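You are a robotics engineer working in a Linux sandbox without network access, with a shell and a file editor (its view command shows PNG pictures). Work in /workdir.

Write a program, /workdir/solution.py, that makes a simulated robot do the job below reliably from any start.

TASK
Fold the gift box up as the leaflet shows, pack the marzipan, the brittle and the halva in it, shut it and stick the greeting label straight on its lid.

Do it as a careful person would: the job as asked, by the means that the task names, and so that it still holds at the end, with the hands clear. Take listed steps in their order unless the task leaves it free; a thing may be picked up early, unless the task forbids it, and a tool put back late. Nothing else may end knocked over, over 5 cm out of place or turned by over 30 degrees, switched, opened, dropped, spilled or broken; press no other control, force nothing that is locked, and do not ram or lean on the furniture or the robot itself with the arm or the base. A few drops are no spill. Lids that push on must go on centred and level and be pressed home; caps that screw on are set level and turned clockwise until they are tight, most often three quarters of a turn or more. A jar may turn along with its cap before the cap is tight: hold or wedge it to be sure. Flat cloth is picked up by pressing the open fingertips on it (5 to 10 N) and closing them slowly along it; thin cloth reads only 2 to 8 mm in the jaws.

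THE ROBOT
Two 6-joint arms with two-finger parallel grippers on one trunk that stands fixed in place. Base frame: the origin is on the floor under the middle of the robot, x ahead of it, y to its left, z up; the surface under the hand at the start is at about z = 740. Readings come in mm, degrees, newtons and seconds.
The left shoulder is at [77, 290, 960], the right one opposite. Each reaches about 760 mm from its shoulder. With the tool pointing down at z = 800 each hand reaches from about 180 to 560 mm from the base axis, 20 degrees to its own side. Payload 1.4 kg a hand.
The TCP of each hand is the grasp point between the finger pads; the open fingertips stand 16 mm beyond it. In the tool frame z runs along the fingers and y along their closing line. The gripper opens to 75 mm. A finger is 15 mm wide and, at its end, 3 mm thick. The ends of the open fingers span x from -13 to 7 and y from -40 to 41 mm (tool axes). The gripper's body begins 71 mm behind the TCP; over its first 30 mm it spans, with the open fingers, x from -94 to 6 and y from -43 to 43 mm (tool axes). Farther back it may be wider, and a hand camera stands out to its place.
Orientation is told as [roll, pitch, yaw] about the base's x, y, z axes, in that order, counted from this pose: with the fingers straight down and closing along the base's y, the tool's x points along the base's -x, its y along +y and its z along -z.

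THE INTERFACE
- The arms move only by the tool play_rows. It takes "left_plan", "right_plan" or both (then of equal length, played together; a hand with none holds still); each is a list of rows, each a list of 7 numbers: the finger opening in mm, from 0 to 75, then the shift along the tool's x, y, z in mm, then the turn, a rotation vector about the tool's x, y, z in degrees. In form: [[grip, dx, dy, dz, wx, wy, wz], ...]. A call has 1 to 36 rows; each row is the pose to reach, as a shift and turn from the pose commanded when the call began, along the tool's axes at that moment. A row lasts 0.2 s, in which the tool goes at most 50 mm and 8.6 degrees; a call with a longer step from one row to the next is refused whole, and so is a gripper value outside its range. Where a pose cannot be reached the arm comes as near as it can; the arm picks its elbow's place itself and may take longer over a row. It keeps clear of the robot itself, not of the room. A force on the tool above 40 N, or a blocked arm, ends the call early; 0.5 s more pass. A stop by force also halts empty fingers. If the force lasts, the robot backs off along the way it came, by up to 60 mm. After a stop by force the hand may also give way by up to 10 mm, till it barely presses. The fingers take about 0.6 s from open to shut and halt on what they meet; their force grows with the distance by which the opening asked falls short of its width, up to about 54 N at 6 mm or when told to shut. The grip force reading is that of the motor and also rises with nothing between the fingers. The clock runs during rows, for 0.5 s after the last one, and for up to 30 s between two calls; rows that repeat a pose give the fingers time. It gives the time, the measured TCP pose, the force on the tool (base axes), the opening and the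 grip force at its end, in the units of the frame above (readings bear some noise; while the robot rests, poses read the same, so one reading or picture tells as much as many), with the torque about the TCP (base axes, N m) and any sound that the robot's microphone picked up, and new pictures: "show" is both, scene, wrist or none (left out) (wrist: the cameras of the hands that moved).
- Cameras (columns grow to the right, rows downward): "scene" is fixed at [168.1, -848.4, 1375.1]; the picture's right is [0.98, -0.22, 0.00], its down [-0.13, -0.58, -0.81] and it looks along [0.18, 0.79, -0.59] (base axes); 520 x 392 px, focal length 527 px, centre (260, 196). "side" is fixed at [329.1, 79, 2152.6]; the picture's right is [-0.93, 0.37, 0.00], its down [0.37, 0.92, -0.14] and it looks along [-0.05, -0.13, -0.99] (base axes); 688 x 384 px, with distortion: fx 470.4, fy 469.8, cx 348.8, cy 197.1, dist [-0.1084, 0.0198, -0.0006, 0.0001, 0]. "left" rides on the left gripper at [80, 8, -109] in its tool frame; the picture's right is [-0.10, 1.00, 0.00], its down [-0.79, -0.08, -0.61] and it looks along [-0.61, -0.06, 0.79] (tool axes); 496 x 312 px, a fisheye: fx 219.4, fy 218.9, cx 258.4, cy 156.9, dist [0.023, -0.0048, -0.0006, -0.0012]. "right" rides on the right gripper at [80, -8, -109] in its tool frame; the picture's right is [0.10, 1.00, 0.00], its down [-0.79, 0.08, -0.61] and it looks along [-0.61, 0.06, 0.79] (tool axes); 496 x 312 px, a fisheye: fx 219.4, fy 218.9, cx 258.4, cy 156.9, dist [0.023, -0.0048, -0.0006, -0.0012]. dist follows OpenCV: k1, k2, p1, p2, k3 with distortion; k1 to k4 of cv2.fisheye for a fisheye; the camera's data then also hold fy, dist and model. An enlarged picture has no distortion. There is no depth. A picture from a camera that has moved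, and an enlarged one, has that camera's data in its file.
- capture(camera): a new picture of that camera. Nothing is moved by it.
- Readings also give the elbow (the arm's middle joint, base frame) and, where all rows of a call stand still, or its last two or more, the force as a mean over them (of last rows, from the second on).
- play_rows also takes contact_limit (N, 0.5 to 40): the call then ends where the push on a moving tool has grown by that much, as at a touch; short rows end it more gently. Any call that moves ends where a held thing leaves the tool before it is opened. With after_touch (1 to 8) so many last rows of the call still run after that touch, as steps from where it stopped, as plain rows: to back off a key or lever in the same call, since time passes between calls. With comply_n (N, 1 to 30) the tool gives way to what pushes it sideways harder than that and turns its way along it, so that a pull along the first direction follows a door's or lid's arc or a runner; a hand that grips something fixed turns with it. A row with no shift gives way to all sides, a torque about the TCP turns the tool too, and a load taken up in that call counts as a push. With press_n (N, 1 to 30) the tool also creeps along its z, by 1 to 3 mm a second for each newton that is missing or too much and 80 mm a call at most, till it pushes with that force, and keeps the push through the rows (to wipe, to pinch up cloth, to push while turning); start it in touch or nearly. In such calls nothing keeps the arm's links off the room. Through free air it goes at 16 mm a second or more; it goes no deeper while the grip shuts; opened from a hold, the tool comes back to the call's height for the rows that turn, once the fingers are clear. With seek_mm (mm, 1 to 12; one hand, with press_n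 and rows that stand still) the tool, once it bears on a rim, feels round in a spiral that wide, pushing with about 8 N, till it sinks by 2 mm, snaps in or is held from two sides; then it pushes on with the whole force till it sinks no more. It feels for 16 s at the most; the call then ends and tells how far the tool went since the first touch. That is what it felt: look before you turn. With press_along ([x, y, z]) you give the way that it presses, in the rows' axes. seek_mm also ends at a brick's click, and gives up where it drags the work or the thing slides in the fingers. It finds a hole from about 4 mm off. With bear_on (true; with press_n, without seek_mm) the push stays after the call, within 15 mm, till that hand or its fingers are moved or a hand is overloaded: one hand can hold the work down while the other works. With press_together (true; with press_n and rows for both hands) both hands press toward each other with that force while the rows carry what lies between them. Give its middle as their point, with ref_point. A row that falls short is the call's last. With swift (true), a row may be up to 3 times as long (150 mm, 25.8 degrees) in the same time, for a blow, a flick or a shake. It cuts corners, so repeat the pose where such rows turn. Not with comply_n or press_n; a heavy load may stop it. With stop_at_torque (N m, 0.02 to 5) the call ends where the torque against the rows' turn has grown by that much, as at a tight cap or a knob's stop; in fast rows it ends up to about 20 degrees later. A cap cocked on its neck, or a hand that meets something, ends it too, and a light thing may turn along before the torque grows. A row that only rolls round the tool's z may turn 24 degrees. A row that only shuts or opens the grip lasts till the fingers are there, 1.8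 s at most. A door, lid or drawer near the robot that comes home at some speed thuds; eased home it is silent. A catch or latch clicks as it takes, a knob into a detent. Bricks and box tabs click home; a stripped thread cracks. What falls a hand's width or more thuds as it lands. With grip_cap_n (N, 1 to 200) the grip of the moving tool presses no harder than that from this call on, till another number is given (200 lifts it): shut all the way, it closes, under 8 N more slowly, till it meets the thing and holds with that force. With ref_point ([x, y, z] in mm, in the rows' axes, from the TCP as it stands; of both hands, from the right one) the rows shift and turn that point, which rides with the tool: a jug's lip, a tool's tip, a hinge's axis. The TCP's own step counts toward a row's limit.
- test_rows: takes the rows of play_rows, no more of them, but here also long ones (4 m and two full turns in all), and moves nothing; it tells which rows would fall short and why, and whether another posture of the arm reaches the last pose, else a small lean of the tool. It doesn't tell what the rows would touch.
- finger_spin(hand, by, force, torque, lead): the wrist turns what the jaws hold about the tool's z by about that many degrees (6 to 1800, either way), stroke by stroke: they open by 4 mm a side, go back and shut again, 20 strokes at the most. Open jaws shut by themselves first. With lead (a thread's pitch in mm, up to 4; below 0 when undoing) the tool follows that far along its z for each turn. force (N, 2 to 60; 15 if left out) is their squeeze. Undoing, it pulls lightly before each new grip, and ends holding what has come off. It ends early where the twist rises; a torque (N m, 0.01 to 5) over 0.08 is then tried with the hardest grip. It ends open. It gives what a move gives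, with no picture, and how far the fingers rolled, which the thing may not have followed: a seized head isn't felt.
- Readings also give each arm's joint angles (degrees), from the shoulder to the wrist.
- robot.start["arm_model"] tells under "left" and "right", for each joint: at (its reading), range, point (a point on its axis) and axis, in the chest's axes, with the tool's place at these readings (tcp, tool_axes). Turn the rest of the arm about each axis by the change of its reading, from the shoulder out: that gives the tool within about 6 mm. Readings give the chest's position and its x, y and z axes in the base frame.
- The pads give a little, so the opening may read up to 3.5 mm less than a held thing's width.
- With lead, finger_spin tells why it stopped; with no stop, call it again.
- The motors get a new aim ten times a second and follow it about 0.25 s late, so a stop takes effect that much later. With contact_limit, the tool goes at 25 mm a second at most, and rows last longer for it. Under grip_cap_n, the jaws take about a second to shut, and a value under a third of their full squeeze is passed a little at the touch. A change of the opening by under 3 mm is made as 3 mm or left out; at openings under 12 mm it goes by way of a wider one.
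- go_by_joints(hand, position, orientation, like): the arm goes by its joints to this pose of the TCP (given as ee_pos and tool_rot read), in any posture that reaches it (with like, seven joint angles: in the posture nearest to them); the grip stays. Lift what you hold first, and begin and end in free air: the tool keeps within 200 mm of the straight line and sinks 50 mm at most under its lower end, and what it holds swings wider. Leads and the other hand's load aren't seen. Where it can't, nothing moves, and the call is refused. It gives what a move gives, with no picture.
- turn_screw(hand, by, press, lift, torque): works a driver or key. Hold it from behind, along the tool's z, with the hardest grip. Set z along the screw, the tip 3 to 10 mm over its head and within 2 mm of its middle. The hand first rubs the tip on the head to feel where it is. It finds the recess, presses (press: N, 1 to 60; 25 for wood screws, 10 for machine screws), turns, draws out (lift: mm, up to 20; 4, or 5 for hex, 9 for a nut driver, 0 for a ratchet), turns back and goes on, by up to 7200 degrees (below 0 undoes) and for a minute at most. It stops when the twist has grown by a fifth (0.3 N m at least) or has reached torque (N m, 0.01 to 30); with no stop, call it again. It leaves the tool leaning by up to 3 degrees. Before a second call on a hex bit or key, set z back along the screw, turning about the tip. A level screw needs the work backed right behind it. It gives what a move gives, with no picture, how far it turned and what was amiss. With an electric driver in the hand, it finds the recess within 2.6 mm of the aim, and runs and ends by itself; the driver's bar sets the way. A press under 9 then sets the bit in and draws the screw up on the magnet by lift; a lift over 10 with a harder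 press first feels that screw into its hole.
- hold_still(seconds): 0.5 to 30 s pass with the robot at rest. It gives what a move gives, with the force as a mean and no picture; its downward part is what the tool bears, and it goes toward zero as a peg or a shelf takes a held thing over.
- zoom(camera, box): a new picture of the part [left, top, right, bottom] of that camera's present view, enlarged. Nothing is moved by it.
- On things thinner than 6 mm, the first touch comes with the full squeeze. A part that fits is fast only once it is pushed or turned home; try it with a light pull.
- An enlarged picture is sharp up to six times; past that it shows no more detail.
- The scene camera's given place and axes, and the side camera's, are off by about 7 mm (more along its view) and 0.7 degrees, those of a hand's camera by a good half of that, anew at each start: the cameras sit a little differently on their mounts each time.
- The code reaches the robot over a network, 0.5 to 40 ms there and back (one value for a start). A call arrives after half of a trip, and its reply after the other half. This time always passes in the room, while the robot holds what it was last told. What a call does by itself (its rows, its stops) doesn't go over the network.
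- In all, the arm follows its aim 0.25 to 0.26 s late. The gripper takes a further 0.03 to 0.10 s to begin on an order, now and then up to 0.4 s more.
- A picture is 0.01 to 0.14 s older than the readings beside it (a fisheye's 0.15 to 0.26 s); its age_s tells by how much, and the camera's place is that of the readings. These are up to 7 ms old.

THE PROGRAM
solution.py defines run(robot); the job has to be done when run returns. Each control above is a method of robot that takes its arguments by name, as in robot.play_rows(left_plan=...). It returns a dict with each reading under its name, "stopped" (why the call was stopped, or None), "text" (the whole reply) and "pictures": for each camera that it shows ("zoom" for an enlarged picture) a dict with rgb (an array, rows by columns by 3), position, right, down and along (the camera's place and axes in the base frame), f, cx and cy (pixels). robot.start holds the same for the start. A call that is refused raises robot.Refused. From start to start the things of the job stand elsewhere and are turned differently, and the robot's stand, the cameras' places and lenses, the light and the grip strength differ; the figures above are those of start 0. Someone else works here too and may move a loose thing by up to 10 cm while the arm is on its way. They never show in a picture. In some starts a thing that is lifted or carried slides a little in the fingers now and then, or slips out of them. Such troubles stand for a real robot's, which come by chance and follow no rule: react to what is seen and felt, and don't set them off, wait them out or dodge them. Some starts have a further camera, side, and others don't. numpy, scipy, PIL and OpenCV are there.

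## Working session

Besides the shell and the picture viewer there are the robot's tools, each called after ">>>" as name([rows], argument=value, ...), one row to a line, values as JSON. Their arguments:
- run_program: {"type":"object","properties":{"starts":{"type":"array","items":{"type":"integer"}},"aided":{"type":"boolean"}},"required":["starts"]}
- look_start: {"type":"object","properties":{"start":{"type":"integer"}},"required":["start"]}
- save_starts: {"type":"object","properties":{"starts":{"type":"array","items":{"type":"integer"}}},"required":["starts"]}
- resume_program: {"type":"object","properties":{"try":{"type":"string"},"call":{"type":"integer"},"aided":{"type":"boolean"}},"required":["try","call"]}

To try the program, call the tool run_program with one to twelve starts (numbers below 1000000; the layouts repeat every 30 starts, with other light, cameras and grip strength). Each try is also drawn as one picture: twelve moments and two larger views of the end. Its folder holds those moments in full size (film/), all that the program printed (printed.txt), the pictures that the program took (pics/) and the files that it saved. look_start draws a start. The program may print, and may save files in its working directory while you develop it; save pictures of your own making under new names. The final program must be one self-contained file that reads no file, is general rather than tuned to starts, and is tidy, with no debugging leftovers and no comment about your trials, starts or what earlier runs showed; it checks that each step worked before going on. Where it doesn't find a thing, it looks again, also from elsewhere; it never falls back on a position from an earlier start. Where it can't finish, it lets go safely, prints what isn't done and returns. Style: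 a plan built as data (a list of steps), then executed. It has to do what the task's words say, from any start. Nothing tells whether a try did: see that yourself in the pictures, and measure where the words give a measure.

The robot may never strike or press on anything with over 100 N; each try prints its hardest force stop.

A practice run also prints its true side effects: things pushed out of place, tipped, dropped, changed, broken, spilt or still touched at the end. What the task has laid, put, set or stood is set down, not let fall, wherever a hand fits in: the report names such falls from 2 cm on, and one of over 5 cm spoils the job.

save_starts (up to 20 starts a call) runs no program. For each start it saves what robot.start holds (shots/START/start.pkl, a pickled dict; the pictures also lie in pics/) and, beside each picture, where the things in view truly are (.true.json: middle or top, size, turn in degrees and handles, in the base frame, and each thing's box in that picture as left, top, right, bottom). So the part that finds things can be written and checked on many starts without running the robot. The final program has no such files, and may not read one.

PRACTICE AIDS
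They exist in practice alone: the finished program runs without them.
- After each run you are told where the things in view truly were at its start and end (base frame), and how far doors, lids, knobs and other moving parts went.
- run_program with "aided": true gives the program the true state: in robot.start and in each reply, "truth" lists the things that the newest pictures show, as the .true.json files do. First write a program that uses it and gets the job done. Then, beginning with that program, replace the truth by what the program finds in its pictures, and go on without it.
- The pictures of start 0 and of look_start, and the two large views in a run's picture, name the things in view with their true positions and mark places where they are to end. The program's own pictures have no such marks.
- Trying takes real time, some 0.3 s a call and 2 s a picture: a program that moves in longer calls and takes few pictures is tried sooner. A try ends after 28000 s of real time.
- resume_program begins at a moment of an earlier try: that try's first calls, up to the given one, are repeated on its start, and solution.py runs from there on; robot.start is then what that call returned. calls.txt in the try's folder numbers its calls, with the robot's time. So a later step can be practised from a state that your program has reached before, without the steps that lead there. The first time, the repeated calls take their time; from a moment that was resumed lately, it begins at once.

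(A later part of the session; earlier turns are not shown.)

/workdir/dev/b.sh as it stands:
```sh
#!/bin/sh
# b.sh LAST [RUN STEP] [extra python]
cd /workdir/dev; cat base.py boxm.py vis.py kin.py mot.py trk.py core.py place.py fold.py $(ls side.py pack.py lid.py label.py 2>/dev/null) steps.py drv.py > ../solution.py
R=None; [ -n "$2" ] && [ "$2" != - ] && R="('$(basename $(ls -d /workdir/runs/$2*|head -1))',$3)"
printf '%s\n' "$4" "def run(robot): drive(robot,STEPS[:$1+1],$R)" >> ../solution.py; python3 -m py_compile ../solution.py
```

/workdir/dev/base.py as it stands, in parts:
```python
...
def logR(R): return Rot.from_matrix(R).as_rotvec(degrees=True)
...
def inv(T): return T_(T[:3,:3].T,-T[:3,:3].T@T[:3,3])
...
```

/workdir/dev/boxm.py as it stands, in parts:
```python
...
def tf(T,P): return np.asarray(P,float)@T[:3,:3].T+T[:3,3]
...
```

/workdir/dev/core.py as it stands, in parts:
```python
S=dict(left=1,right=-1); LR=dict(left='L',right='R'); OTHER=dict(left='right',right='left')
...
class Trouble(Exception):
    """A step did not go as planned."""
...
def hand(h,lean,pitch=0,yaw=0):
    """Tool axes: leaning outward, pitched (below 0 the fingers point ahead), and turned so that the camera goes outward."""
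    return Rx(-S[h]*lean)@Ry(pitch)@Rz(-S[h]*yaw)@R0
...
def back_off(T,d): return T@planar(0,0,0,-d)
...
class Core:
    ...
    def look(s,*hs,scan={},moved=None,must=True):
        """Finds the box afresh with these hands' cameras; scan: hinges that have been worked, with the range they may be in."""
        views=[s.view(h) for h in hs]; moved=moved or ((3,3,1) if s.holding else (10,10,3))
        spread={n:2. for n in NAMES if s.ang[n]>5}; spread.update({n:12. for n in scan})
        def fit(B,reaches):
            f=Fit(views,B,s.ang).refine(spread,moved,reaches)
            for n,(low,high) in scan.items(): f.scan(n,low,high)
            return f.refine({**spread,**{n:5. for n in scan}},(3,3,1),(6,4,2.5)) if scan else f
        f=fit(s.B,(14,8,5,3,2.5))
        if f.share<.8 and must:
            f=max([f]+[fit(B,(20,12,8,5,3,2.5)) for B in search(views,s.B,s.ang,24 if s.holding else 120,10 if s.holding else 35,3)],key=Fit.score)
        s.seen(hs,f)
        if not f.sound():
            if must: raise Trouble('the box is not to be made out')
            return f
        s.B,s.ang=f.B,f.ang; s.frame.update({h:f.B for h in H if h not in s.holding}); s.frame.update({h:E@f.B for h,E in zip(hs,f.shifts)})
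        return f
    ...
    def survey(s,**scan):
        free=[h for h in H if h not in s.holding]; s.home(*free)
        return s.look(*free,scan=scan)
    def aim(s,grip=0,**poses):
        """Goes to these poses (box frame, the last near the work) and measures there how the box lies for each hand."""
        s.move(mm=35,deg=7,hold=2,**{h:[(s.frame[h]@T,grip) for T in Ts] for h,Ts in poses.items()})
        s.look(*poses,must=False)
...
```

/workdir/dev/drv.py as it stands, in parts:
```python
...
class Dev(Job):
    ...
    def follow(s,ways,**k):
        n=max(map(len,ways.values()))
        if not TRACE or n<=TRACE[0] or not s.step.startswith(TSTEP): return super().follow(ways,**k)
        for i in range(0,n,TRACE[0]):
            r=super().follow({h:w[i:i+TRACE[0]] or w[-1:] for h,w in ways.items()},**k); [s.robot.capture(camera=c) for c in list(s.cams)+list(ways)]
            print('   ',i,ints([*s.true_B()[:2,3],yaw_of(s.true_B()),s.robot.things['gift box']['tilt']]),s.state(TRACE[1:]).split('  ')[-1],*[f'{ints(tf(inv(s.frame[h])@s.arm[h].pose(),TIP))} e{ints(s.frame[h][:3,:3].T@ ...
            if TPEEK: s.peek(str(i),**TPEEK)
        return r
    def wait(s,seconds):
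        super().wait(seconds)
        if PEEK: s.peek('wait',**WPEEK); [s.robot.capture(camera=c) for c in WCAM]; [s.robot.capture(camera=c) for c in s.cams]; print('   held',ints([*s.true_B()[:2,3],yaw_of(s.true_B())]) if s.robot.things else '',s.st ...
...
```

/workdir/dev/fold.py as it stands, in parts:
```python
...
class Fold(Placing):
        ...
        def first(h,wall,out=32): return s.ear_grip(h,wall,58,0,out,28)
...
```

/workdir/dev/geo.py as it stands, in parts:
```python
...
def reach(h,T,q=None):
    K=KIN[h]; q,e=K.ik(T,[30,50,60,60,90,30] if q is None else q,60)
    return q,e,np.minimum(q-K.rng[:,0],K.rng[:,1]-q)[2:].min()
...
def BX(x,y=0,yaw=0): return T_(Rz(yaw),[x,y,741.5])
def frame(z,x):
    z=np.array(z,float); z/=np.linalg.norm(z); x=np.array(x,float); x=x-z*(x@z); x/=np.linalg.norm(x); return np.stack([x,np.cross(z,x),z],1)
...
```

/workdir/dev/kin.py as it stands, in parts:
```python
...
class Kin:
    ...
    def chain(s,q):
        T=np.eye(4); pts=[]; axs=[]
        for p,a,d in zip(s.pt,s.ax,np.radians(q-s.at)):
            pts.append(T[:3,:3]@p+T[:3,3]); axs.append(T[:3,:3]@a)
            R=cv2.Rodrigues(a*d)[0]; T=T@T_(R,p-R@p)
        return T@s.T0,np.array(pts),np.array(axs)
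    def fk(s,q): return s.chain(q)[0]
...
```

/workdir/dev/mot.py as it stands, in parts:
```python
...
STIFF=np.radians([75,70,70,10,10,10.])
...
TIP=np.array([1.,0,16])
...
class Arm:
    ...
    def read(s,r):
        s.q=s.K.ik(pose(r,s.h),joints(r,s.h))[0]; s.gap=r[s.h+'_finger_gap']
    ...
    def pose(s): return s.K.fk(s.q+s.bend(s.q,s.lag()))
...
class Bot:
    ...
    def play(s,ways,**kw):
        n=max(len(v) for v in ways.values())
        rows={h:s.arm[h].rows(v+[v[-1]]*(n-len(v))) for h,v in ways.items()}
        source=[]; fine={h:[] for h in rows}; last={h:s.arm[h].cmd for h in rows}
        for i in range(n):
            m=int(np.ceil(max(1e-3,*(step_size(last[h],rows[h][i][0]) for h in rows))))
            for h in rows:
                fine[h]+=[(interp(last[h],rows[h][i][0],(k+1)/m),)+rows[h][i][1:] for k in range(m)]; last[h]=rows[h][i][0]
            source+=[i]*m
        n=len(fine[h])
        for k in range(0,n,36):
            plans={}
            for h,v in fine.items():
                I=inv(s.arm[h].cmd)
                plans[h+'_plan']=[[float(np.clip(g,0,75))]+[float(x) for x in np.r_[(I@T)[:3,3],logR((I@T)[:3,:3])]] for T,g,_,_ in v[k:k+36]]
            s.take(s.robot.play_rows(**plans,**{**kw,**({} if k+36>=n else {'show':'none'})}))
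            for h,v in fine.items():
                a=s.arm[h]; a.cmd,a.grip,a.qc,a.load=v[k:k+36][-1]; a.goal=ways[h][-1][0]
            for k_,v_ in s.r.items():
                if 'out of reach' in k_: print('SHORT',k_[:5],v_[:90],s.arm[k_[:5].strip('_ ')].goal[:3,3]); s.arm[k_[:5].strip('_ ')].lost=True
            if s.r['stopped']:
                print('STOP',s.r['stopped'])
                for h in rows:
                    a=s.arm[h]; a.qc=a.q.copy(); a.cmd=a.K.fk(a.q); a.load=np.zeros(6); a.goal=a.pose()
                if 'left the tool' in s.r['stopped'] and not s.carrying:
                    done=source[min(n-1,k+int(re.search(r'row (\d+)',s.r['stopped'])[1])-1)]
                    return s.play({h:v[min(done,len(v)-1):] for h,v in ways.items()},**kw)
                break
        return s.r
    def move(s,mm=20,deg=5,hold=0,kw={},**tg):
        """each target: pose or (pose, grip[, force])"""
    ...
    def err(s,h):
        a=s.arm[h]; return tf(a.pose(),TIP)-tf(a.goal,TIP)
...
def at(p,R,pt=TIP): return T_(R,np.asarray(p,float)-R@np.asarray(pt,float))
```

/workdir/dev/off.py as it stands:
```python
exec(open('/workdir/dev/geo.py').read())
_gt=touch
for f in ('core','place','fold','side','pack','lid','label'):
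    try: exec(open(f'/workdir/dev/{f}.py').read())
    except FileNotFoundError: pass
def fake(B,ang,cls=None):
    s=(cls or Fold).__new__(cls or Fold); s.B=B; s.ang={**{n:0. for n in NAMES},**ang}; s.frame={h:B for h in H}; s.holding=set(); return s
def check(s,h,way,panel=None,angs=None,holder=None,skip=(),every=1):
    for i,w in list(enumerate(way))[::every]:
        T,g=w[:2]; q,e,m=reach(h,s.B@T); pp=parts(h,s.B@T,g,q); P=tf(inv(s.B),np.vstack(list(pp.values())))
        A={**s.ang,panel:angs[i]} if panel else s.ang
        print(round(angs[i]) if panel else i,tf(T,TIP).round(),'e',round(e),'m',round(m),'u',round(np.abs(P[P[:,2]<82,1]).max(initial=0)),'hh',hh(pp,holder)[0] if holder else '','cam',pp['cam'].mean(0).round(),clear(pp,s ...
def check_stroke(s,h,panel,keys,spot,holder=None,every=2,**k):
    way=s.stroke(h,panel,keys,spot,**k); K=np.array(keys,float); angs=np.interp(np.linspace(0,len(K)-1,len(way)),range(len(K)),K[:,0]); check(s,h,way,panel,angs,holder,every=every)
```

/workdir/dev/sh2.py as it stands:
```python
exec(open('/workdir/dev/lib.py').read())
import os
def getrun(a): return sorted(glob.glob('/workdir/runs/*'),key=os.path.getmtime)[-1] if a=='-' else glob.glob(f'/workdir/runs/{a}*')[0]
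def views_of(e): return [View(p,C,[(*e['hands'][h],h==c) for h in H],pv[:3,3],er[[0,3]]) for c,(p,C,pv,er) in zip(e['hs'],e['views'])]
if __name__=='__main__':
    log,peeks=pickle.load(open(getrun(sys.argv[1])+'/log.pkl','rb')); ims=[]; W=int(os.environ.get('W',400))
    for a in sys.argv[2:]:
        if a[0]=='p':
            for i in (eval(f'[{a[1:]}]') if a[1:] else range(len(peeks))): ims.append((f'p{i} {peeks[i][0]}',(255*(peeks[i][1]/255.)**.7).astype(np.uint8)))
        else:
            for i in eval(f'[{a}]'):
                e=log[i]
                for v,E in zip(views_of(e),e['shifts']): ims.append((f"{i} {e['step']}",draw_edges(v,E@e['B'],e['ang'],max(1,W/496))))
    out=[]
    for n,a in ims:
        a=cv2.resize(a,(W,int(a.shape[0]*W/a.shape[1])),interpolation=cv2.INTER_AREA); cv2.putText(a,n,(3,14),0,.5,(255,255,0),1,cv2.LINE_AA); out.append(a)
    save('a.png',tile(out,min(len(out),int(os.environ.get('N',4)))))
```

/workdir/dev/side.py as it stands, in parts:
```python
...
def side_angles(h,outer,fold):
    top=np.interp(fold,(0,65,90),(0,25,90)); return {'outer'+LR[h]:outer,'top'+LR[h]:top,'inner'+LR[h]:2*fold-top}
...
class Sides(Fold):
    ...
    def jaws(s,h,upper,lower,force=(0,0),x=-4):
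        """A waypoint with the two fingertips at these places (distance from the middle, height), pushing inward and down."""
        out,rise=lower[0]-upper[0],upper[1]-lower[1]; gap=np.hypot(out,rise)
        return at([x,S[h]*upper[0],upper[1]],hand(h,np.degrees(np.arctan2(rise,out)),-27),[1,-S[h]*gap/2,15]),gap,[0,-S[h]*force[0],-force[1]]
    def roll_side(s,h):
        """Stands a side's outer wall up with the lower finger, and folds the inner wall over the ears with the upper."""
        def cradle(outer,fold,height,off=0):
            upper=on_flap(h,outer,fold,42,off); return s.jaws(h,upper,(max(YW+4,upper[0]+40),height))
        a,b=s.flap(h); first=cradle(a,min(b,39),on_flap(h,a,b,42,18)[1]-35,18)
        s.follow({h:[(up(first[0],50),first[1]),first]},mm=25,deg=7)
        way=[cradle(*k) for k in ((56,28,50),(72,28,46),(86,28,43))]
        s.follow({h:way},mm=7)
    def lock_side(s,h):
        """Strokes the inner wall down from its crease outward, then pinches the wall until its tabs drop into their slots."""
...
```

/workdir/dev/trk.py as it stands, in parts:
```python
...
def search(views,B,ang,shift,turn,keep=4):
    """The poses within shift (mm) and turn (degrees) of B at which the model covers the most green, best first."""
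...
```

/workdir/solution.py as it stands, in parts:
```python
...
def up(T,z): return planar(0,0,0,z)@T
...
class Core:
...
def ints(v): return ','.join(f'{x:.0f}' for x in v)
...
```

```bash
cd /workdir; python3 - <<'E'
p='/workdir/dev/side.py'; t=open(p).read()
i=t.index("        s.follow({h:way},mm=7)\n    def lock_side")
t=t[:i]+'''        way+=[s.jaws(h,*k) for k in (((68,80),(101,38),(0,1)),((66,64),(100,30),(0,2)),((66,50),(101,30),(0,2)),((74,40),(101,34),(-1,1)),((84,38),(101,38),(-1,0)))]
        T=at([-4,S[h]*95,42],hand(h,0,-27))
        s.follow({h:way+[(T,14)]},mm=7); s.follow({h:[(T,0)]},hold=6,kw=dict(grip_cap_n=20)); print(s.arm[h].gap,s.bot.err(h))
    def lock_side(s,h):
        """The other hand stops the inner wall at its foot, and this one presses its tabs into their slots."""
        o=OTHER[h]; T=s.arm[o].goal; s.holding={h}
        s.move(mm=20,kw=dict(grip_cap_n=200),**{o:[(T,0),(T,30),(T,30),(back_off(T,75),30)]})
        def stop(u,z,f=0,fz=0): return at([-20,S[h]*u,z],hand(o,48,-17),[1,S[h]*8,15]),16,[0,S[h]*f,-fz]
        s.follow({o:[stop(-40,130),stop(30,75),stop(50,45)]},mm=25,deg=7,hold=2); s.ang.update(side_angles(h,90,90)); s.ang.update({'top'+LR[h]:60,'inner'+LR[h]:120}); s.look(o,must=False)
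        s.follow({o:[stop(72,20),stop(89,18),stop(89,18,4),stop(89,13,4),stop(89,13,3,12)]},mm=6,hold=2); s.wait(.5); s.holding={o}
        def top(u,z,gap=0,f=0): return at([-4,S[h]*u,z],hand(h,0,-27)),gap,[0,0,-f]
        s.follow({h:[top(95,42,24),top(95,42,24),top(96,80,24),top(95,80)]},hold=2,kw=dict(grip_cap_n=200)); s.look(h,must=False); s.wait(.5)
        s.follow({h:[top(93.5,67),top(93.5,67,0,5)]},mm=5,hold=1); s.wait(.5)
        for f in (12,20,28):
            s.follow({h:[top(93.5,65,0,f)]},hold=2); s.wait(.5)
        s.follow({h:[top(93.5,66),top(93.5,90),top(150,150)],o:[stop(89,13),stop(70,22),stop(30,75),stop(-40,130)]},mm=15)
        s.holding=set(); s.ang.update(side_angles(h,90,90)); s.survey()
'''
open(p,'w').write(t)
E
dev/b.sh 16 062 14 "WATCH=('outerR','topR','innerR','front','back'); WCAM=('right','left'); WPEEK=dict(cam='scene',size=110,at=(0,-95,40))"
```

```text
(no output)
```

>>> resume_program(try="062_start7", call=193, aided=true)

```text
start 7: the program ran to its end; ended at 435 s after 53 calls; force stops 0; side effects: none; picture: runs/069_start7/film.png
truly, at the start (base frame, mm): gift box middle [317.0, -31.0, 741.0], turned -97.0 degrees; marzipan middle [570.0, 432.0, 757.0], turned 165.0 degrees; gift box inside top [321.0, -31.0, 743.0], turned -97.0 degrees; brittle middle [555.0, 351.0, 756.0], turned 169.0 degrees; halva middle [539.0, 271.0, 757.0], turned 173.0 degrees; greeting label middle [469.0, -362.0, 815.0], turned -106.0 degrees; gift box front wall middle [225.0, -19.0, 741.0], turned to 0.0 degrees (shut 90.0, open 0.0); gift box right front ear middle [211.0, -140.0, 741.0], turned to -0.0 degrees (shut 90.0, open 0.0); gift box right outer wall middle [301.0, -160.0, 741.0], turned to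 0.0 degrees (shut 90.0, open 0.0); gift box right wall top middle [296.0, -194.0, 741.0], turned to 0.0 degrees (shut 90.0, open 0.0); gift box back wall middle [410.0, -43.0, 741.0], turned to -0.0 degrees (shut 90.0, open 0.0); gift box right back ear middle [393.0, -164.0, 741.0], turned to 0.0 degrees (shut 90.0, open 0.0); gift box left front ear middle [242.0, 102.0, 741.0], turned to -0.0 degrees (shut 90.0, open 0.0); gift box right inner wall middle [292.0, -228.0, 741.0], turned to 0.0 degrees (shut 90.0, open 0.0); gift box left outer wall middle [334.0, 98.0, 741.0], turned to 0.0 degrees (shut 90.0, open 0.0); gift box left wall top middle [339.0, 133.0, 741.0], turned to 0.0 degrees (shut 90.0, open 0.0)
truly, at the end (base frame, mm): gift box middle [366.0, -4.0, 741.0], turned -88.0 degrees; marzipan middle [570.0, 432.0, 757.0], turned 165.0 degrees; gift box inside top [370.0, -4.0, 743.0], turned -88.0 degrees; brittle middle [555.0, 351.0, 756.0], turned 169.0 degrees; halva middle [539.0, 271.0, 757.0], turned 173.0 degrees; greeting label middle [469.0, -362.0, 815.0], turned -106.0 degrees; gift box right lid wing middle [455.0, -111.0, 863.0], turned to -1.0 degrees (shut 90.0, open 0.0); gift box right inner wall middle [370.0, -111.0, 807.0], turned to 72.3 degrees (shut 90.0, open 0.0); gift box left lid wing middle [447.0, 109.0, 863.0], turned to 0.0 degrees (shut 90.0, open 0.0); gift box right wall top middle [371.0, -141.0, 795.0], turned to 39.1 degrees (shut 90.0, open 0.0); gift box right front ear middle [331.0, -103.0, 775.0], turned to 84.3 degrees (shut 90.0, open 0.0); gift box right outer wall middle [370.0, -122.0, 766.0], turned to 51.8 degrees (shut 90.0, open 0.0); gift box left front ear middle [324.0, 90.0, 775.0], turned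 to 88.6 degrees (shut 90.0, open 0.0); gift box right back ear middle [410.0, -99.0, 776.0], turned to 86.4 degrees (shut 90.0, open 0.0); gift box left back ear middle [403.0, 94.0, 776.0], turned to 87.0 degrees (shut 90.0, open 0.0); gift box left wall top middle [360.0, 161.0, 742.0], turned to 0.6 degrees (shut 90.0, open 0.0)
truly, parts that move: gift box front wall turns from 90 (shut) to 0 (open) degrees: 0 at the start, 0 to 83.2 on the way, 81.6 at the end; gift box right front ear turns from 90 (shut) to 0 (open) degrees: -0 at the start, -0 to 90 on the way, 84.3 at the end; gift box right outer wall turns from 90 (shut) to 0 (open) degrees: 0 at the start, 0 to 90.5 on the way, 51.8 at the end; gift box right wall top turns from 90 (shut) to 0 (open) degrees: 0 at the start, 0 to 69.3 on the way, 39.1 at the end; gift box back wall turns from 90 (shut) to 0 (open) degrees: -0 at the start, -0 to 90.8 on the way, 83.2 at the end; gift box right back ear turns from 90 (shut) to 0 (open) degrees: 0 at the start, 0 to 90 on the way, 86.4 at the end; gift box left front ear turns from 90 (shut) to 0 (open) degrees: -0 at the start, -0 to 88.7 on the way, 88.6 at the end; gift box right inner wall turns from 90 (shut) to 0 (open) degrees: 0 at the start, 0 to 122.5 on the way, 72.3 at the end
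9.3 [3.  7.9 1.2]
15 roll_side right @ 196 366,9,1,1 FRONT=82 BACK=90 earBL=90 earBR=90 earFL=89 earFR=90 innerR=122 outerR=90 topR=53
  look#0 l 275 0.89 d12,-2,-1 earFR=83(90)
   held 366,-4,2  back=91 front=82 innerR=121 outerR=90 topR=59 e0,-4,-0 e2,-7,1
  look#1 r 180 0.72 d10,3,-1 earFR=83(90) back=91(83)
   held 366,-5,2  back=83 front=82 innerR=120 outerR=90 topR=57 e-0,-3,-3 e-2,-1,-2
   held 366,-5,2  back=83 front=83 innerR=116 outerR=90 topR=61 e-0,-3,-3 e-2,1,2
   held 366,-5,2  back=83 front=83 innerR=108 outerR=90 topR=69 e-0,-4,-3 e-3,1,2
   held 366,-5,2  back=83 front=83 innerR=108 outerR=90 topR=69 e-0,-4,-3 e-8,-3,-4
   held 366,-5,2  back=83 front=83 innerR=108 outerR=90 topR=69 e-0,-4,-3 e-10,-4,-6
  look#2 lr 916 0.72 d9,-1,-1 innerR=90(72) topR=89(39) outerR=82(52)
16 lock_side right @ 246 366,-4,2,0 FRONT=82 BACK=81 earBL=87 earBR=86 earFL=89 earFR=84 innerR=72 outerR=52 topR=39
```

```bash
cd /workdir; python3 - <<'E'
p='/workdir/dev/side.py'; t=open(p).read()
t=t.replace("def stop(u,z,f=0,fz=0): return at([-20,S[h]*u,z],hand(o,48,-17),[1,S[h]*8,15]),16,[0,S[h]*f,-fz]","def stop(u,z,f=0,fz=0,gap=15): return at([-20,S[h]*(u-10),z-11],hand(o,48,-17),[1,-S[h]*gap/2,15]),gap,[0,S[h]*f,-fz]")
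t=t.replace("stop(89,18),stop(89,18,4),stop(89,13,4),stop(89,13,3,12)]","stop(88,18),stop(88,18,2),stop(88,13,2),stop(88,13,1,14),stop(88,13,1,14,22)]")
t=t.replace("""            s.follow({h:[top(93.5,65,0,f)]},hold=2); s.wait(.5)
""","""            s.follow({h:[top(93.5,65,0,f)]},hold=2); s.wait(.5)
            s.follow({o:[stop(88,13,1,14,22+f/2.5)]},hold=2); s.wait(.5)
""").replace("o:[stop(89,13),stop(70,22)","o:[stop(88,13,gap=22),stop(70,22)")
open(p,'w').write(t)
E
dev/b.sh 16 069 15 "WATCH=('outerR','topR','innerR','front','back'); WCAM=('right','left'); WPEEK=dict(cam='scene',size=110,at=(0,-95,40))"
```

```text
(no output)
```

>>> resume_program(try="069_start7", call=196, aided=true)

```text
start 7: the program ran to its end; ended at 446 s after 71 calls; force stops 0; side effects: none; picture: runs/070_start7/film.png
truly, at the start (base frame, mm): gift box middle [317.0, -31.0, 741.0], turned -97.0 degrees; marzipan middle [570.0, 432.0, 757.0], turned 165.0 degrees; gift box inside top [321.0, -31.0, 743.0], turned -97.0 degrees; brittle middle [555.0, 351.0, 756.0], turned 169.0 degrees; halva middle [539.0, 271.0, 757.0], turned 173.0 degrees; greeting label middle [469.0, -362.0, 815.0], turned -106.0 degrees; gift box front wall middle [225.0, -19.0, 741.0], turned to 0.0 degrees (shut 90.0, open 0.0); gift box right front ear middle [211.0, -140.0, 741.0], turned to -0.0 degrees (shut 90.0, open 0.0); gift box right outer wall middle [301.0, -160.0, 741.0], turned to 0.0 degrees (shut 90.0, open 0.0); gift box right wall top middle [296.0, -194.0, 741.0], turned to 0.0 degrees (shut 90.0, open 0.0); gift box back wall middle [410.0, -43.0, 741.0], turned to -0.0 degrees (shut 90.0, open 0.0); gift box right back ear middle [393.0, -164.0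, 741.0], turned to 0.0 degrees (shut 90.0, open 0.0); gift box left front ear middle [242.0, 102.0, 741.0], turned to -0.0 degrees (shut 90.0, open 0.0); gift box right inner wall middle [292.0, -228.0, 741.0], turned to 0.0 degrees (shut 90.0, open 0.0); gift box left outer wall middle [334.0, 98.0, 741.0], turned to 0.0 degrees (shut 90.0, open 0.0); gift box left wall top middle [339.0, 133.0, 741.0], turned to 0.0 degrees (shut 90.0, open 0.0)
truly, at the end (base frame, mm): gift box middle [412.0, -45.0, 741.0], turned -83.0 degrees; marzipan middle [570.0, 432.0, 757.0], turned 165.0 degrees; gift box inside top [416.0, -45.0, 743.0], turned -83.0 degrees; brittle middle [555.0, 351.0, 756.0], turned 169.0 degrees; halva middle [539.0, 271.0, 757.0], turned 173.0 degrees; greeting label middle [469.0, -362.0, 815.0], turned -106.0 degrees; gift box right inner wall middle [425.0, -154.0, 810.0], turned to 74.3 degrees (shut 90.0, open 0.0); gift box left front ear middle [340.0, 68.0, 773.0], turned to 19.9 degrees (shut 90.0, open 0.0); gift box left lid wing middle [495.0, 76.0, 860.0], turned to -0.8 degrees (shut 90.0, open 0.0); gift box left inner wall middle [388.0, 153.0, 743.0], turned to 1.0 degrees (shut 90.0, open 0.0); gift box right lid wing middle [522.0, -143.0, 860.0], turned to -1.0 degrees (shut 90.0, open 0.0); gift box tuck flap middle [532.0, -30.0, 944.0], turned to -0.0 degrees (shut 90.0, open 0.0); gift box right wall top middle [428.0, -182.0, 794.0], turned to 30.8 degrees (shut 90.0, open 0.0); gift box left wall top middle [392.0, 119.0, 742.0], turned to 0.9 degrees (shut 90.0, open 0.0); gift box left back ear middle [446.0, 69.0, 777.0], turned to 58.6 degrees (shut 90.0, open 0.0); gift box right front ear middle [384.0, -147.0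, 776.0], turned to 84.2 degrees (shut 90.0, open 0.0)
truly, parts that move: gift box front wall turns from 90 (shut) to 0 (open) degrees: 0 at the start, 0 to 82.4 on the way, 82.3 at the end; gift box right front ear turns from 90 (shut) to 0 (open) degrees: -0 at the start, -0 to 90 on the way, 84.2 at the end; gift box right outer wall turns from 90 (shut) to 0 (open) degrees: 0 at the start, 0 to 90.5 on the way, 90.4 at the end; gift box right wall top turns from 90 (shut) to 0 (open) degrees: 0 at the start, 0 to 58.5 on the way, 30.8 at the end; gift box back wall turns from 90 (shut) to 0 (open) degrees: -0 at the start, -0 to 90.8 on the way, 90.7 at the end; gift box right back ear turns from 90 (shut) to 0 (open) degrees: 0 at the start, 0 to 90 on the way, 89.9 at the end; gift box left front ear turns from 90 (shut) to 0 (open) degrees: -0 at the start, -8.9 to 88.7 on the way, 19.9 at the end; gift box right inner wall turns from 90 (shut) to 0 (open) degrees: 0 at the start, 0 to 127 on the way, 74.3 at the end
  look#0 l 287 0.91 d12,-2,-0 earFR=83(90)
STOP stopped in row 19 (left hand): the arm was blocked; the commanded pose is now the measured one
   held 364,-3,1  back=91 front=82 innerR=121 outerR=90 topR=58 e1,0,1 e-0,-7,-1
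  look#1 r 172 0.83 d13,4,-1 earFR=83(90)
   held 362,-7,1  back=91 front=82 innerR=121 outerR=90 topR=58 e0,-1,3 e-6,-10,-17
   held 361,-8,1  back=91 front=82 innerR=122 outerR=90 topR=56 e0,-0,1 e-3,-4,-8
   held 361,-8,1  back=91 front=82 innerR=122 outerR=90 topR=56 e1,-0,1 e-5,-4,-7
STOP stopped in row 5 (left hand): the arm was blocked; the commanded pose is now the measured one
   held 361,-8,1  back=91 front=82 innerR=122 outerR=90 topR=56 e0,-0,1 e-3,-3,-5
   held 361,-8,1  back=91 front=82 innerR=122 outerR=90 topR=56 e0,-1,1 e-4,-3,-6
STOP stopped in row 5 (left hand): the arm was blocked; the commanded pose is now the measured one
   held 361,-9,0  back=91 front=82 innerR=122 outerR=90 topR=56 e-0,-1,1 e-3,-5,-6
   held 361,-9,0  back=91 front=82 innerR=122 outerR=90 topR=56 e-0,-1,1 e-5,-4,-6
STOP stopped in row 5 (left hand): the arm was blocked; the commanded pose is now the measured one
   held 361,-10,0  back=91 front=82 innerR=122 outerR=90 topR=56 e-0,-1,1 e-3,-5,-6
  look#2 lr 882 0.74 d12,-6,-1 innerR=90(74) earFL=88(20) topR=89(31) earBL=86(59)
16 lock_side right @ 267 412,-45,7,0 FRONT=80 BACK=75 OUTERR=88 EARBR=86 earBL=59 earFL=20 earFR=84 innerR=74 topR=31
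```

```bash
cd /workdir; W=420 N=3 python3 dev/sh2.py - 0,1 p0,1,2,3; sed -n '196,222p' runs/070*/calls.txt | grep -v "capture\|zoom"
```

```text
196 400.3 s play_rows
197 402.8 s play_rows
198 406.6 s play_rows
200 411.7 s play_rows
201 412.7 s hold_still
207 415.3 s play_rows
209 416.5 s hold_still
215 418.6 s play_rows
216 419.7 s hold_still
222 421.4 s play_rows
```

View /workdir/v/a.png

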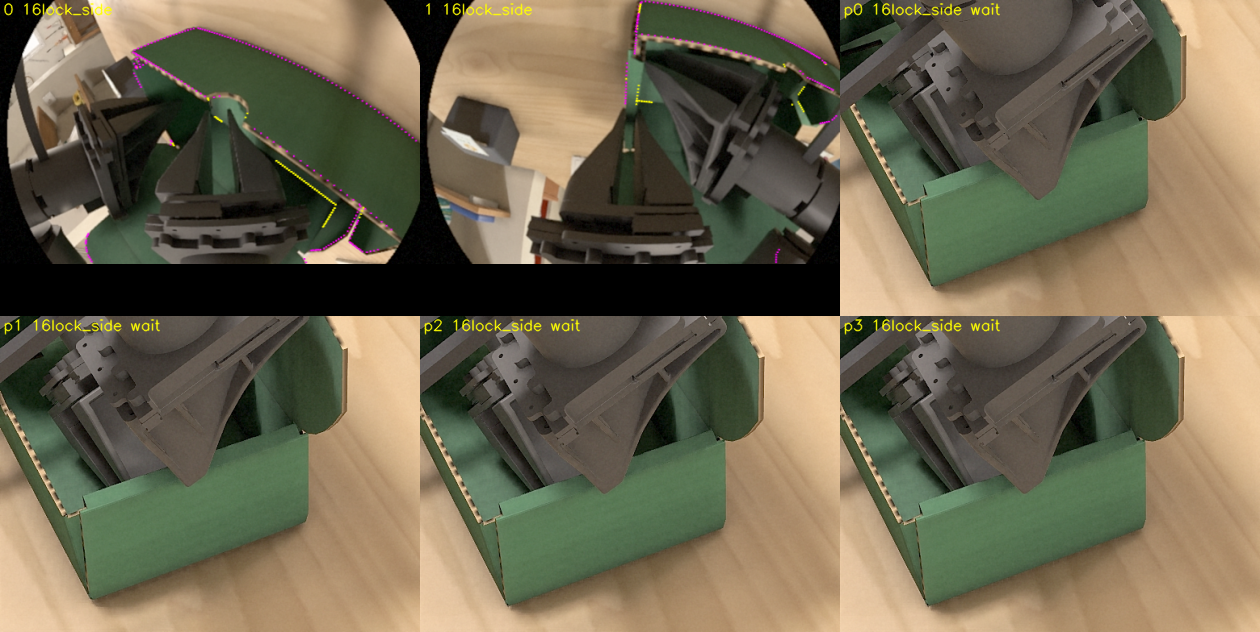

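```bash
cd /workdir; cat > /tmp/t.py <<'E'
exec(open('/workdir/dev/off.py').read())
B=BX(368,10)
def off(h,T,F):
    K=KIN[h]; q,e,m=reach(h,B@T); _,p,a=K.chain(q); tau=np.sum(a*np.cross((tf(B@T,TIP)-p)/1000,F),1); load=tau/STIFF; D=inv(K.fk(q))@K.fk(q+load)
    print(h,F,'tau',tau,'dq',load,'d',np.linalg.norm(D[:3,3]).round(),np.linalg.norm(logR(D[:3,:3])).round())
off('left',at([-20,-78,2],hand('left',48,-17)),[0,-1,-14])
off('left',at([-20,-78,2],hand('left',48,-17)),[0,-3,-12])
off('right',at([-4,-91,46],hand('right',61,-27)),[0,1,-26])
off('right',at([-4,-91,46],hand('right',0,-27)),[0,1,-28])
off('left',at([19,12,2],hand('left',41,-6,90)),[0,0,-14])
off('left',at([-4,50,2],hand('left',25,0,90)),[0,0,-20])
off('left',at([-4,50,2],hand('left',25,0,90)),[0,0,-16])
E
python3 /tmp/t.py; grep -il "blocked" runs/*/printed.txt; cat runs/061*/printed.txt | tail -8 | cut -c1-200
```

```text
left [0, -1, -14] tau [ 0.3  6.   3.3  2.   0.9 -0.4] dq [ 0.2  4.9  2.7 11.4  5.1 -2.5] d 105.0 19.0
left [0, -3, -12] tau [ 0.9  4.8  2.3  1.5  0.6 -0.3] dq [ 0.7  3.9  1.9  8.4  3.5 -1.8] d 79.0 14.0
right [0, 1, -26] tau [ 0.3  8.4  4.2  3.5  2.1 -1. ] dq [ 0.2  6.9  3.4 20.3 12.1 -5.7] d 137.0 30.0
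right [0, 1, -28] tau [ 0.3  9.8  6.8  1.5 -0.9  0. ] dq [ 0.2  8.   5.5  8.6 -4.9  0.3] d 122.0 23.0
left [0, 0, -14] tau [0.  5.7 3.5 1.4 0.7 0. ] dq [0.  4.6 2.9 7.9 4.3 0.3] d 89.0 16.0
left [0, 0, -20] tau [0.  7.3 4.3 0.8 0.6 0. ] dq [0.  6.  3.6 4.5 3.3 0. ] d 84.0 14.0
left [0, 0, -16] tau [0.  5.9 3.5 0.6 0.5 0. ] dq [0.  4.8 2.8 3.6 2.7 0. ] d 68.0 12.0
runs/028_start49/printed.txt
runs/033_start7/printed.txt
runs/050_start7/printed.txt
runs/070_start7/printed.txt
  look#12 lr 1280 0.93 d8,-6,-0
SHORT right row 5 (row 5: the arm would meet the other arm; short by 18.0 mm and 0.0 degrees) [302.9 -35.1 881.8]
12 slide_box right 370 420 @ 166 367,11,1,0 BACK=70 earBL=87 earBR=86 earFL=89 earFR=82 front=82
  look#15 l 274 0.89 d7,-8,-1
  look#16 r 328 0.93 d7,-6,-1
STOP stopped in row 4 (right hand): the force on the tool passed its limit at 43 N (the readings are from after the stop); the commanded pose is now the measured one
   held  back=69 earBL=86 earBR=85 earFL=88 earFR=82 front=81 innerR=8 outerR=7 topR=9 e-3,11,1 e-6,-17,-6
TROUBLE 13lift_side the side flap is not in the jaws
```

```bash
cd /workdir; for r in 028 033 050; do grep -B2 -A1 "blocked" runs/${r}*/printed.txt | cut -c1-230 | head -8; echo; done
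```

```text
runs/028_start49/printed.txt:STOP stopped in row 15 (left hand): the arm was blocked (hand on something outside); the commanded pose is now the measured one
runs/028_start49/printed.txt-held 56/55/-0 [56.3, 54.7, -0.0] 86,128,50 86,-121,48

unreachable left [516.1  64.5 801.1] [-12.   0.  -7.] [22.3 73.8 29.3 72.9 78.4 15.8] 10.493183392639853
unreachable left [513.3  70.8 847.7] [-16.4  -0.2  -6.4] [20.5 79.9  7.  88.  74.1 14.8] 10.148273298236553
STOP stopped in row 9 (left hand): the arm was blocked (hand on something outside); the commanded pose is now the measured one
#1 in 302,-48,741,-1,0 back=0 lid=0 earBL=1 wingL=-0 e-5,10,4 g0 e-3,-3,3 g0

  look#3 r 366 0.91 d5,-8,-1
unreachable right [ 556.1 -205.3  797.7] [49.3 -0.5  8.3] [ -2.5  79.4  31.   76.4  41.8 -14.8] 40.695261715934734
STOP stopped in row 13 (right hand): the arm was blocked (hand on something outside); the commanded pose is now the measured one
   held EARFR=51 back=70 earBL=14 earBR=24 front=81 e1,6,2 e2,-1,3
```

```bash
cd /workdir; cat > /tmp/x.py <<'E'
def run(robot):
    s=Core(robot); b=s.bot
    def P(h,f,g=15,lean=48): return at([330,S[h]*70,742],hand(h,lean,-17),[1,S[h]*g/2,15]),g,[0,0,-f]
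    s.move(mm=30,deg=7,**{h:[(up(P(h,0)[0],60),15)] for h in H}); s.move(right=[P('right',0),P('right',8)],left=[P('left',0)])
    def say(n): print(n,'|',b.r['stopped'],*[ints(b.r[h+'_wrist_force']) for h in H],*[ints(a.qc-a.q) for a in s.arm.values()])
    say('start')
    for name,calls in (('14 once',[[14]]),('7+14',[[7],[14]]),('7+14+20',[[7],[14],[20]]),('11',[[11]]),('open',[[7],[12],[(12,24)]]),('20',[[20]])):
        for c in calls:
            s.move(hold=2,left=[P('left',*np.ravel(f)) for f in c]); say(name)
            if b.r['stopped']: s.arm['left'].F=np.zeros(3); break
        s.move(left=[P('left',0),(up(P('left',0)[0],10),15),P('left',0)])
    print(b.r['text'][:300])
E
dev/b.sh 0; sed -i '$d' solution.py; cat /tmp/x.py >> solution.py
```

```text
(no output)
```

>>> run_program(starts=[7], aided=true)

```text
start 7: the program ran to its end; ended at 35 s after 19 calls; force stops 0; side effects: eid box is still touched; picture: runs/071_start7/film.png
truly, at the start (base frame, mm): gift box middle [317.0, -31.0, 741.0], turned -97.0 degrees; marzipan middle [570.0, 432.0, 757.0], turned 165.0 degrees; gift box inside top [321.0, -31.0, 743.0], turned -97.0 degrees; brittle middle [555.0, 351.0, 756.0], turned 169.0 degrees; halva middle [539.0, 271.0, 757.0], turned 173.0 degrees; greeting label middle [469.0, -362.0, 815.0], turned -106.0 degrees; gift box front wall middle [225.0, -19.0, 741.0], turned to 0.0 degrees (shut 90.0, open 0.0); gift box right front ear middle [211.0, -140.0, 741.0], turned to -0.0 degrees (shut 90.0, open 0.0); gift box right outer wall middle [301.0, -160.0, 741.0], turned to 0.0 degrees (shut 90.0, open 0.0); gift box right wall top middle [296.0, -194.0, 741.0], turned to 0.0 degrees (shut 90.0, open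 0.0); gift box back wall middle [410.0, -43.0, 741.0], turned to -0.0 degrees (shut 90.0, open 0.0); gift box right back ear middle [393.0, -164.0, 741.0], turned to 0.0 degrees (shut 90.0, open 0.0); gift box left front ear middle [242.0, 102.0, 741.0], turned to -0.0 degrees (shut 90.0, open 0.0); gift box right inner wall middle [292.0, -228.0, 741.0], turned to 0.0 degrees (shut 90.0, open 0.0); gift box left outer wall middle [334.0, 98.0, 741.0], turned to 0.0 degrees (shut 90.0, open 0.0); gift box left wall top middle [339.0, 133.0, 741.0], turned to 0.0 degrees (shut 90.0, open 0.0)
truly, at the end (base frame, mm): gift box middle [319.0, -29.0, 741.0], turned -97.0 degrees; marzipan middle [570.0, 432.0, 757.0], turned 165.0 degrees; gift box inside top [323.0, -30.0, 743.0], turned -97.0 degrees; brittle middle [555.0, 351.0, 756.0], turned 169.0 degrees; halva middle [539.0, 271.0, 757.0], turned 173.0 degrees; greeting label middle [469.0, -362.0, 815.0], turned -106.0 degrees; gift box left outer wall middle [336.0, 100.0, 742.0], turned to 0.0 degrees (shut 90.0, open 0.0); gift box left wall top middle [340.0, 134.0, 742.0], turned to -0.0 degrees (shut 90.0, open 0.0); gift box right outer wall middle [302.0, -158.0, 742.0], turned to 0.0 degrees (shut 90.0, open 0.0); gift box back wall middle [411.0, -41.0, 741.0], turned to 0.0 degrees (shut 90.0, open 0.0); gift box left back ear middle [426.0, 80.0, 742.0], turned to 0.0 degrees (shut 90.0, open 0.0); gift box left front ear middle [244.0, 104.0, 742.0], turned to 0.0 degrees (shut 90.0, open 0.0); gift box left inner wall middle [344.0, 168.0, 742.0], turned to -0.0 degrees (shut 90.0, open 0.0); gift box front wall middle [227.0, -17.0, 742.0], turned to 0.1 degrees (shut 90.0, open 0.0); gift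 box right back ear middle [394.0, -162.0, 742.0], turned to 0.0 degrees (shut 90.0, open 0.0); gift box right wall top middle [298.0, -193.0, 742.0], turned to -0.0 degrees (shut 90.0, open 0.0)
truly, parts that move: gift box front wall turns from 90 (shut) to 0 (open) degrees: 0 at the start, 0 to 0.1 on the way, 0.1 at the end; gift box right front ear turns from 90 (shut) to 0 (open) degrees: -0 at the start, -0 to -0 on the way, -0 at the end; gift box right outer wall turns from 90 (shut) to 0 (open) degrees: 0 at the start, 0 to 0.1 on the way, 0 at the end; gift box right wall top turns from 90 (shut) to 0 (open) degrees: 0 at the start, 0 to 0 on the way, -0 at the end; gift box back wall turns from 90 (shut) to 0 (open) degrees: -0 at the start, -0 to -0 on the way, 0 at the end; gift box right back ear turns from 90 (shut) to 0 (open) degrees: 0 at the start, 0 to 0 on the way, 0 at the end; gift box left front ear turns from 90 (shut) to 0 (open) degrees: -0 at the start, -0 to -0 on the way, 0 at the end; gift box right inner wall turns from 90 (shut) to 0 (open) degrees: 0 at the start, 0 to 0 on the way, 0 at the end
start | None -2,2,4 -3,-2,14 0,1,-1,-1,1,0 -0,3,0,3,5,-2
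SHORT left  row 5 (row 5: the arm would meet the robot's body; short by 8.0 mm and 2.0 degrees) [326.6  75.9 757.4]
14 once | None 1,0,13 -4,-3,14 0,4,2,8,7,-3 -0,3,0,3,5,-2
7+14 | None -0,-0,8 -2,-3,13 -0,2,1,4,4,-2 -0,3,0,3,6,-2
7+14 | None 4,-2,3 -4,-1,13 0,2,2,9,6,-2 -0,3,0,3,6,-2
7+14+20 | None 0,0,8 -2,-2,13 0,3,1,4,4,-2 -0,3,0,3,6,-2
7+14+20 | None -0,-1,4 -3,-2,13 0,2,1,8,6,-2 -0,3,0,3,6,-2
7+14+20 | None -0,-1,12 -4,-2,13 0,4,2,10,9,-3 -0,3,0,3,6,-2
11 | None 1,1,12 -2,-3,13 0,3,1,7,6,-3 -0,3,0,3,6,-2
open | None 1,1,7 -3,-2,13 0,3,1,4,4,-2 -0,3,0,3,6,-2
open | None 3,-1,2 -2,-2,13 0,1,2,8,5,-1 -0,3,0,3,6,-2
open | None 1,2,2 -3,-3,13 1,1,1,7,5,-1 -0,3,0,3,6,-2
SHORT left  row 7 (row 7: the arm would meet the robot's body; short by 12.0 mm and 3.0 degrees) [326.6  75.9 757.4]
20 | None -2,2,20 -2,-1,12 -0,6,2,12,11,-4 -0,3,0,3,6,-2
t: 34.6
left_ee_pos: [335.9, 66.6, 775.5]
left_tool_rot: [-53.6, -12.9, 13.4]
left_wrist_force: [-3.1, 2.2, 3.4]
left_wrist_torque: [0.1, 0.04, 0.06]
left_finger_gap: 14.8
left_grip_force: 0.2
left_joint angles: [20.3, 34.0, 0.0, 145.0, -42.9, 53.4, 42.4]
left_elbow: [217.0, 242.0, 1179.0]
right_ee_
```

```bash
cd /workdir; python3 - <<'E'
p='/workdir/dev/mot.py'; t=open(p).read()
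i=t.index("                for h in rows:\n                    a=s.arm[h]; a.qc=a.q.copy()"); j=t.index("        return s.r\n    def move")
t=t[:i]+'''                kept={h:[(a.goal,a.grip,getattr(a,'F',np.zeros(3)))] for h,a in s.arm.items()}
                for a in s.arm.values(): a.qc=a.q.copy(); a.cmd=a.K.fk(a.q); a.load=np.zeros(6)
                if 'left the tool' in s.r['stopped'] and not s.carrying:
                    done=source[min(n-1,k+int(re.search(r'row (\\d+)',s.r['stopped'])[1])-1)]
                    return s.play({**kept,**{h:v[min(done,len(v)-1):] for h,v in ways.items()}},**kw)
                for a in s.arm.values(): a.goal=a.pose(); a.F=np.zeros(3)
                raise Trouble(s.r['stopped'])
'''+t[j:]
open(p,'w').write(t)
p='/workdir/dev/core.py'; t=open(p).read()
t=t.replace("s.B,s.ang=f.B,f.ang; s.frame.update({h:f.B for h in H if h not in s.holding}); s.frame.update({h:E@f.B for h,E in zip(hs,f.shifts)})",
"s.frame={h:E@inv(s.B)@f.B for h,E in s.frame.items()}|{h:E@f.B for h,E in zip(hs,f.shifts)}; s.B,s.ang=f.B,f.ang")
open(p,'w').write(t)
p='/workdir/dev/side.py'; t=open(p).read()
t=t.replace("s.follow({h:[(up(first[0],50),first[1]),first]},mm=25,deg=7)","s.aim(first[1],**{h:[up(first[0],50),first[0]]})")
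i=t.index("        def stop(u,z")
t=t[:i]+'''        def stop(u,z,f=0,fz=0,gap=12): return at([-20,S[h]*(u-8),z-9],hand(o,50,-17),[1,-S[h]*gap/2,15]),gap,[0,S[h]*f,-fz]
        s.follow({o:[stop(-40,130),stop(30,75),stop(50,45)]},mm=25,deg=7,hold=2); s.ang.update(side_angles(h,90,90)); s.ang.update({'top'+LR[h]:60,'inner'+LR[h]:120}); s.look(o,must=False)
        s.follow({o:[stop(72,18),stop(87,15),stop(87,11,1),stop(87,11,1,10)]},mm=6,hold=2); s.wait(.5); s.holding={o}
        def top(u,z,gap=0,f=0): return at([-4,S[h]*u,z],hand(h,0,-27)),gap,[0,0,-f]
        s.follow({h:[top(98,44,18),top(98,44,18),top(98,80,18),top(97,82)]},hold=2,kw=dict(grip_cap_n=200))
        s.follow({o:[stop(87,11,1,10,21)]},hold=2); s.look(h,must=False); s.wait(.5)
        s.follow({h:[top(93.5,67),top(93.5,67,0,5)]},mm=5,hold=1); s.wait(.5)
        for f in (12,20):
            s.follow({h:[top(93.5,65,0,f)]},hold=2); s.wait(.5)
            s.follow({o:[stop(87,11,1,10,21+f/3)]},hold=2); s.wait(.5)
        s.follow({h:[top(93.5,66),top(93.5,90),top(150,150)],o:[stop(87,11,gap=22),stop(70,22),stop(30,75),stop(-40,130)]},mm=15)
        s.holding=set(); s.ang.update(side_angles(h,90,90)); s.survey()
'''
open(p,'w').write(t)
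E
dev/b.sh 16 062 14 "WATCH=('outerR','topR','innerR','front','back'); WCAM=('right','left'); WPEEK=dict(cam='scene',size=110,at=(0,-95,40))"
```

```text
(no output)
```

>>> resume_program(try="062_start7", call=193, aided=true)

```text
start 7: the program ran to its end; ended at 441 s after 63 calls; force stops 0; side effects: none; picture: runs/072_start7/film.png
truly, at the start (base frame, mm): gift box middle [317.0, -31.0, 741.0], turned -97.0 degrees; marzipan middle [570.0, 432.0, 757.0], turned 165.0 degrees; gift box inside top [321.0, -31.0, 743.0], turned -97.0 degrees; brittle middle [555.0, 351.0, 756.0], turned 169.0 degrees; halva middle [539.0, 271.0, 757.0], turned 173.0 degrees; greeting label middle [469.0, -362.0, 815.0], turned -106.0 degrees; gift box front wall middle [225.0, -19.0, 741.0], turned to 0.0 degrees (shut 90.0, open 0.0); gift box right front ear middle [211.0, -140.0, 741.0], turned to -0.0 degrees (shut 90.0, open 0.0); gift box right outer wall middle [301.0, -160.0, 741.0], turned to 0.0 degrees (shut 90.0, open 0.0); gift box right wall top middle [296.0, -194.0, 741.0], turned to 0.0 degrees (shut 90.0, open 0.0); gift box back wall middle [410.0, -43.0, 741.0], turned to -0.0 degrees (shut 90.0, open 0.0); gift box right back ear middle [393.0, -164.0, 741.0], turned to 0.0 degrees (shut 90.0, open 0.0); gift box left front ear middle [242.0, 102.0, 741.0], turned to -0.0 degrees (shut 90.0, open 0.0); gift box right inner wall middle [292.0, -228.0, 741.0], turned to 0.0 degrees (shut 90.0, open 0.0); gift box left outer wall middle [334.0, 98.0, 741.0], turned to 0.0 degrees (shut 90.0, open 0.0); gift box left wall top middle [339.0, 133.0, 741.0], turned to 0.0 degrees (shut 90.0, open 0.0)
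truly, at the end (base frame, mm): gift box middle [364.0, 1.0, 741.0], turned -88.0 degrees; marzipan middle [570.0, 432.0, 757.0], turned 165.0 degrees; gift box inside top [368.0, 1.0, 743.0], turned -88.0 degrees; brittle middle [555.0, 351.0, 756.0], turned 169.0 degrees; halva middle [539.0, 271.0, 757.0], turned 173.0 degrees; greeting label middle [469.0, -362.0, 815.0], turned -106.0 degrees; gift box right lid wing middle [435.0, -107.0, 865.0], turned to -1.0 degrees (shut 90.0, open 0.0); gift box left lid wing middle [426.0, 114.0, 865.0], turned to -0.3 degrees (shut 90.0, open 0.0); gift box right wall top middle [368.0, -94.0, 805.0], turned to 86.2 degrees (shut 90.0, open 0.0); gift box right outer wall middle [368.0, -97.0, 773.0], turned to 89.6 degrees (shut 90.0, open 0.0); gift box right front ear middle [332.0, -95.0, 773.0], turned to 89.5 degrees (shut 90.0, open 0.0); gift box right inner wall middle [368.0, -90.0, 774.0], turned to 93.1 degrees (shut 90.0, open 0.0); gift box left front ear middle [325.0, 95.0, 773.0], turned to 88.6 degrees (shut 90.0, open 0.0); gift box tuck flap middle [434.0, 4.0, 952.0], turned to -0.0 degrees (shut 90.0, open 0.0); gift box left back ear middle [395.0, 99.0, 773.0], turned to 87.0 degrees (shut 90.0, open 0.0); gift box lid middle [430.0, 4.0, 864.0], turned to -0.2 degrees (shut 90.0, open 0.0)
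truly, parts that move: gift box front wall turns from 90 (shut) to 0 (open) degrees: 0 at the start, 0 to 87.7 on the way, 87.7 at the end; gift box right front ear turns from 90 (shut) to 0 (open) degrees: -0 at the start, -0 to 90 on the way, 89.5 at the end; gift box right outer wall turns from 90 (shut) to 0 (open) degrees: 0 at the start, 0 to 90.5 on the way, 89.6 at the end; gift box right wall top turns from 90 (shut) to 0 (open) degrees: 0 at the start, 0 to 86.7 on the way, 86.2 at the end; gift box back wall turns from 90 (shut) to 0 (open) degrees: -0 at the start, -0 to 91.2 on the way, 87.6 at the end; gift box right back ear turns from 90 (shut) to 0 (open) degrees: 0 at the start, 0 to 90 on the way, 89.5 at the end; gift box left front ear turns from 90 (shut) to 0 (open) degrees: -0 at the start, -0 to 88.7 on the way, 88.6 at the end; gift box right inner wall turns from 90 (shut) to 0 (open) degrees: 0 at the start, 0 to 123.4 on the way, 93.1 at the end
  look#0 r 310 0.83 d11,-6,-1 innerR=36(30) topR=9(16)
STOP stopped in row 34 (right hand): the held thing left the tool; the commanded pose is now the measured one
8.7 [ 3.9  2.8 -0.2]
15 roll_side right @ 198 368,10,1,1 FRONT=82 BACK=90 earBL=90 earBR=90 earFL=89 earFR=90 innerR=123 outerR=90 topR=55
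  look#1 l 227 0.92 d12,-4,-1 earFR=84(90)
   held 363,4,2  back=91 front=82 innerR=120 outerR=90 topR=59 e-0,-2,-2 e0,-4,-1
  look#2 r 170 0.72 d11,1,-1 earFR=84(90) back=91(83)
   held 364,1,2  back=83 front=82 innerR=120 outerR=90 topR=60 e0,0,-4 e-1,-3,-2
   held 364,1,2  back=83 front=83 innerR=117 outerR=90 topR=63 e1,0,-4 e-3,1,3
   held 364,1,2  back=84 front=83 innerR=105 outerR=90 topR=76 e1,0,-4 e-3,1,3
   SOUND 233 heard: click, click ['heard']
   held 364,1,2  back=87 front=87 innerR=98 outerR=90 topR=82 e1,4,-5 e-3,1,2
   held 364,1,2  back=88 front=88 innerR=94 outerR=90 topR=86 e1,4,-5 e-9,-2,-5
   held 364,1,2  back=88 front=88 innerR=94 outerR=90 topR=87 e1,5,-4 e-9,-2,-5
  look#3 lr 860 0.79 d9,-4,-1 earFR=82(90)
16 lock_side right @ 256 364,1,2,0 FRONT=88 BACK=88 EARBR=84 earBL=87 earFL=89 earFR=90 innerR=93 outerR=90 topR=86
```

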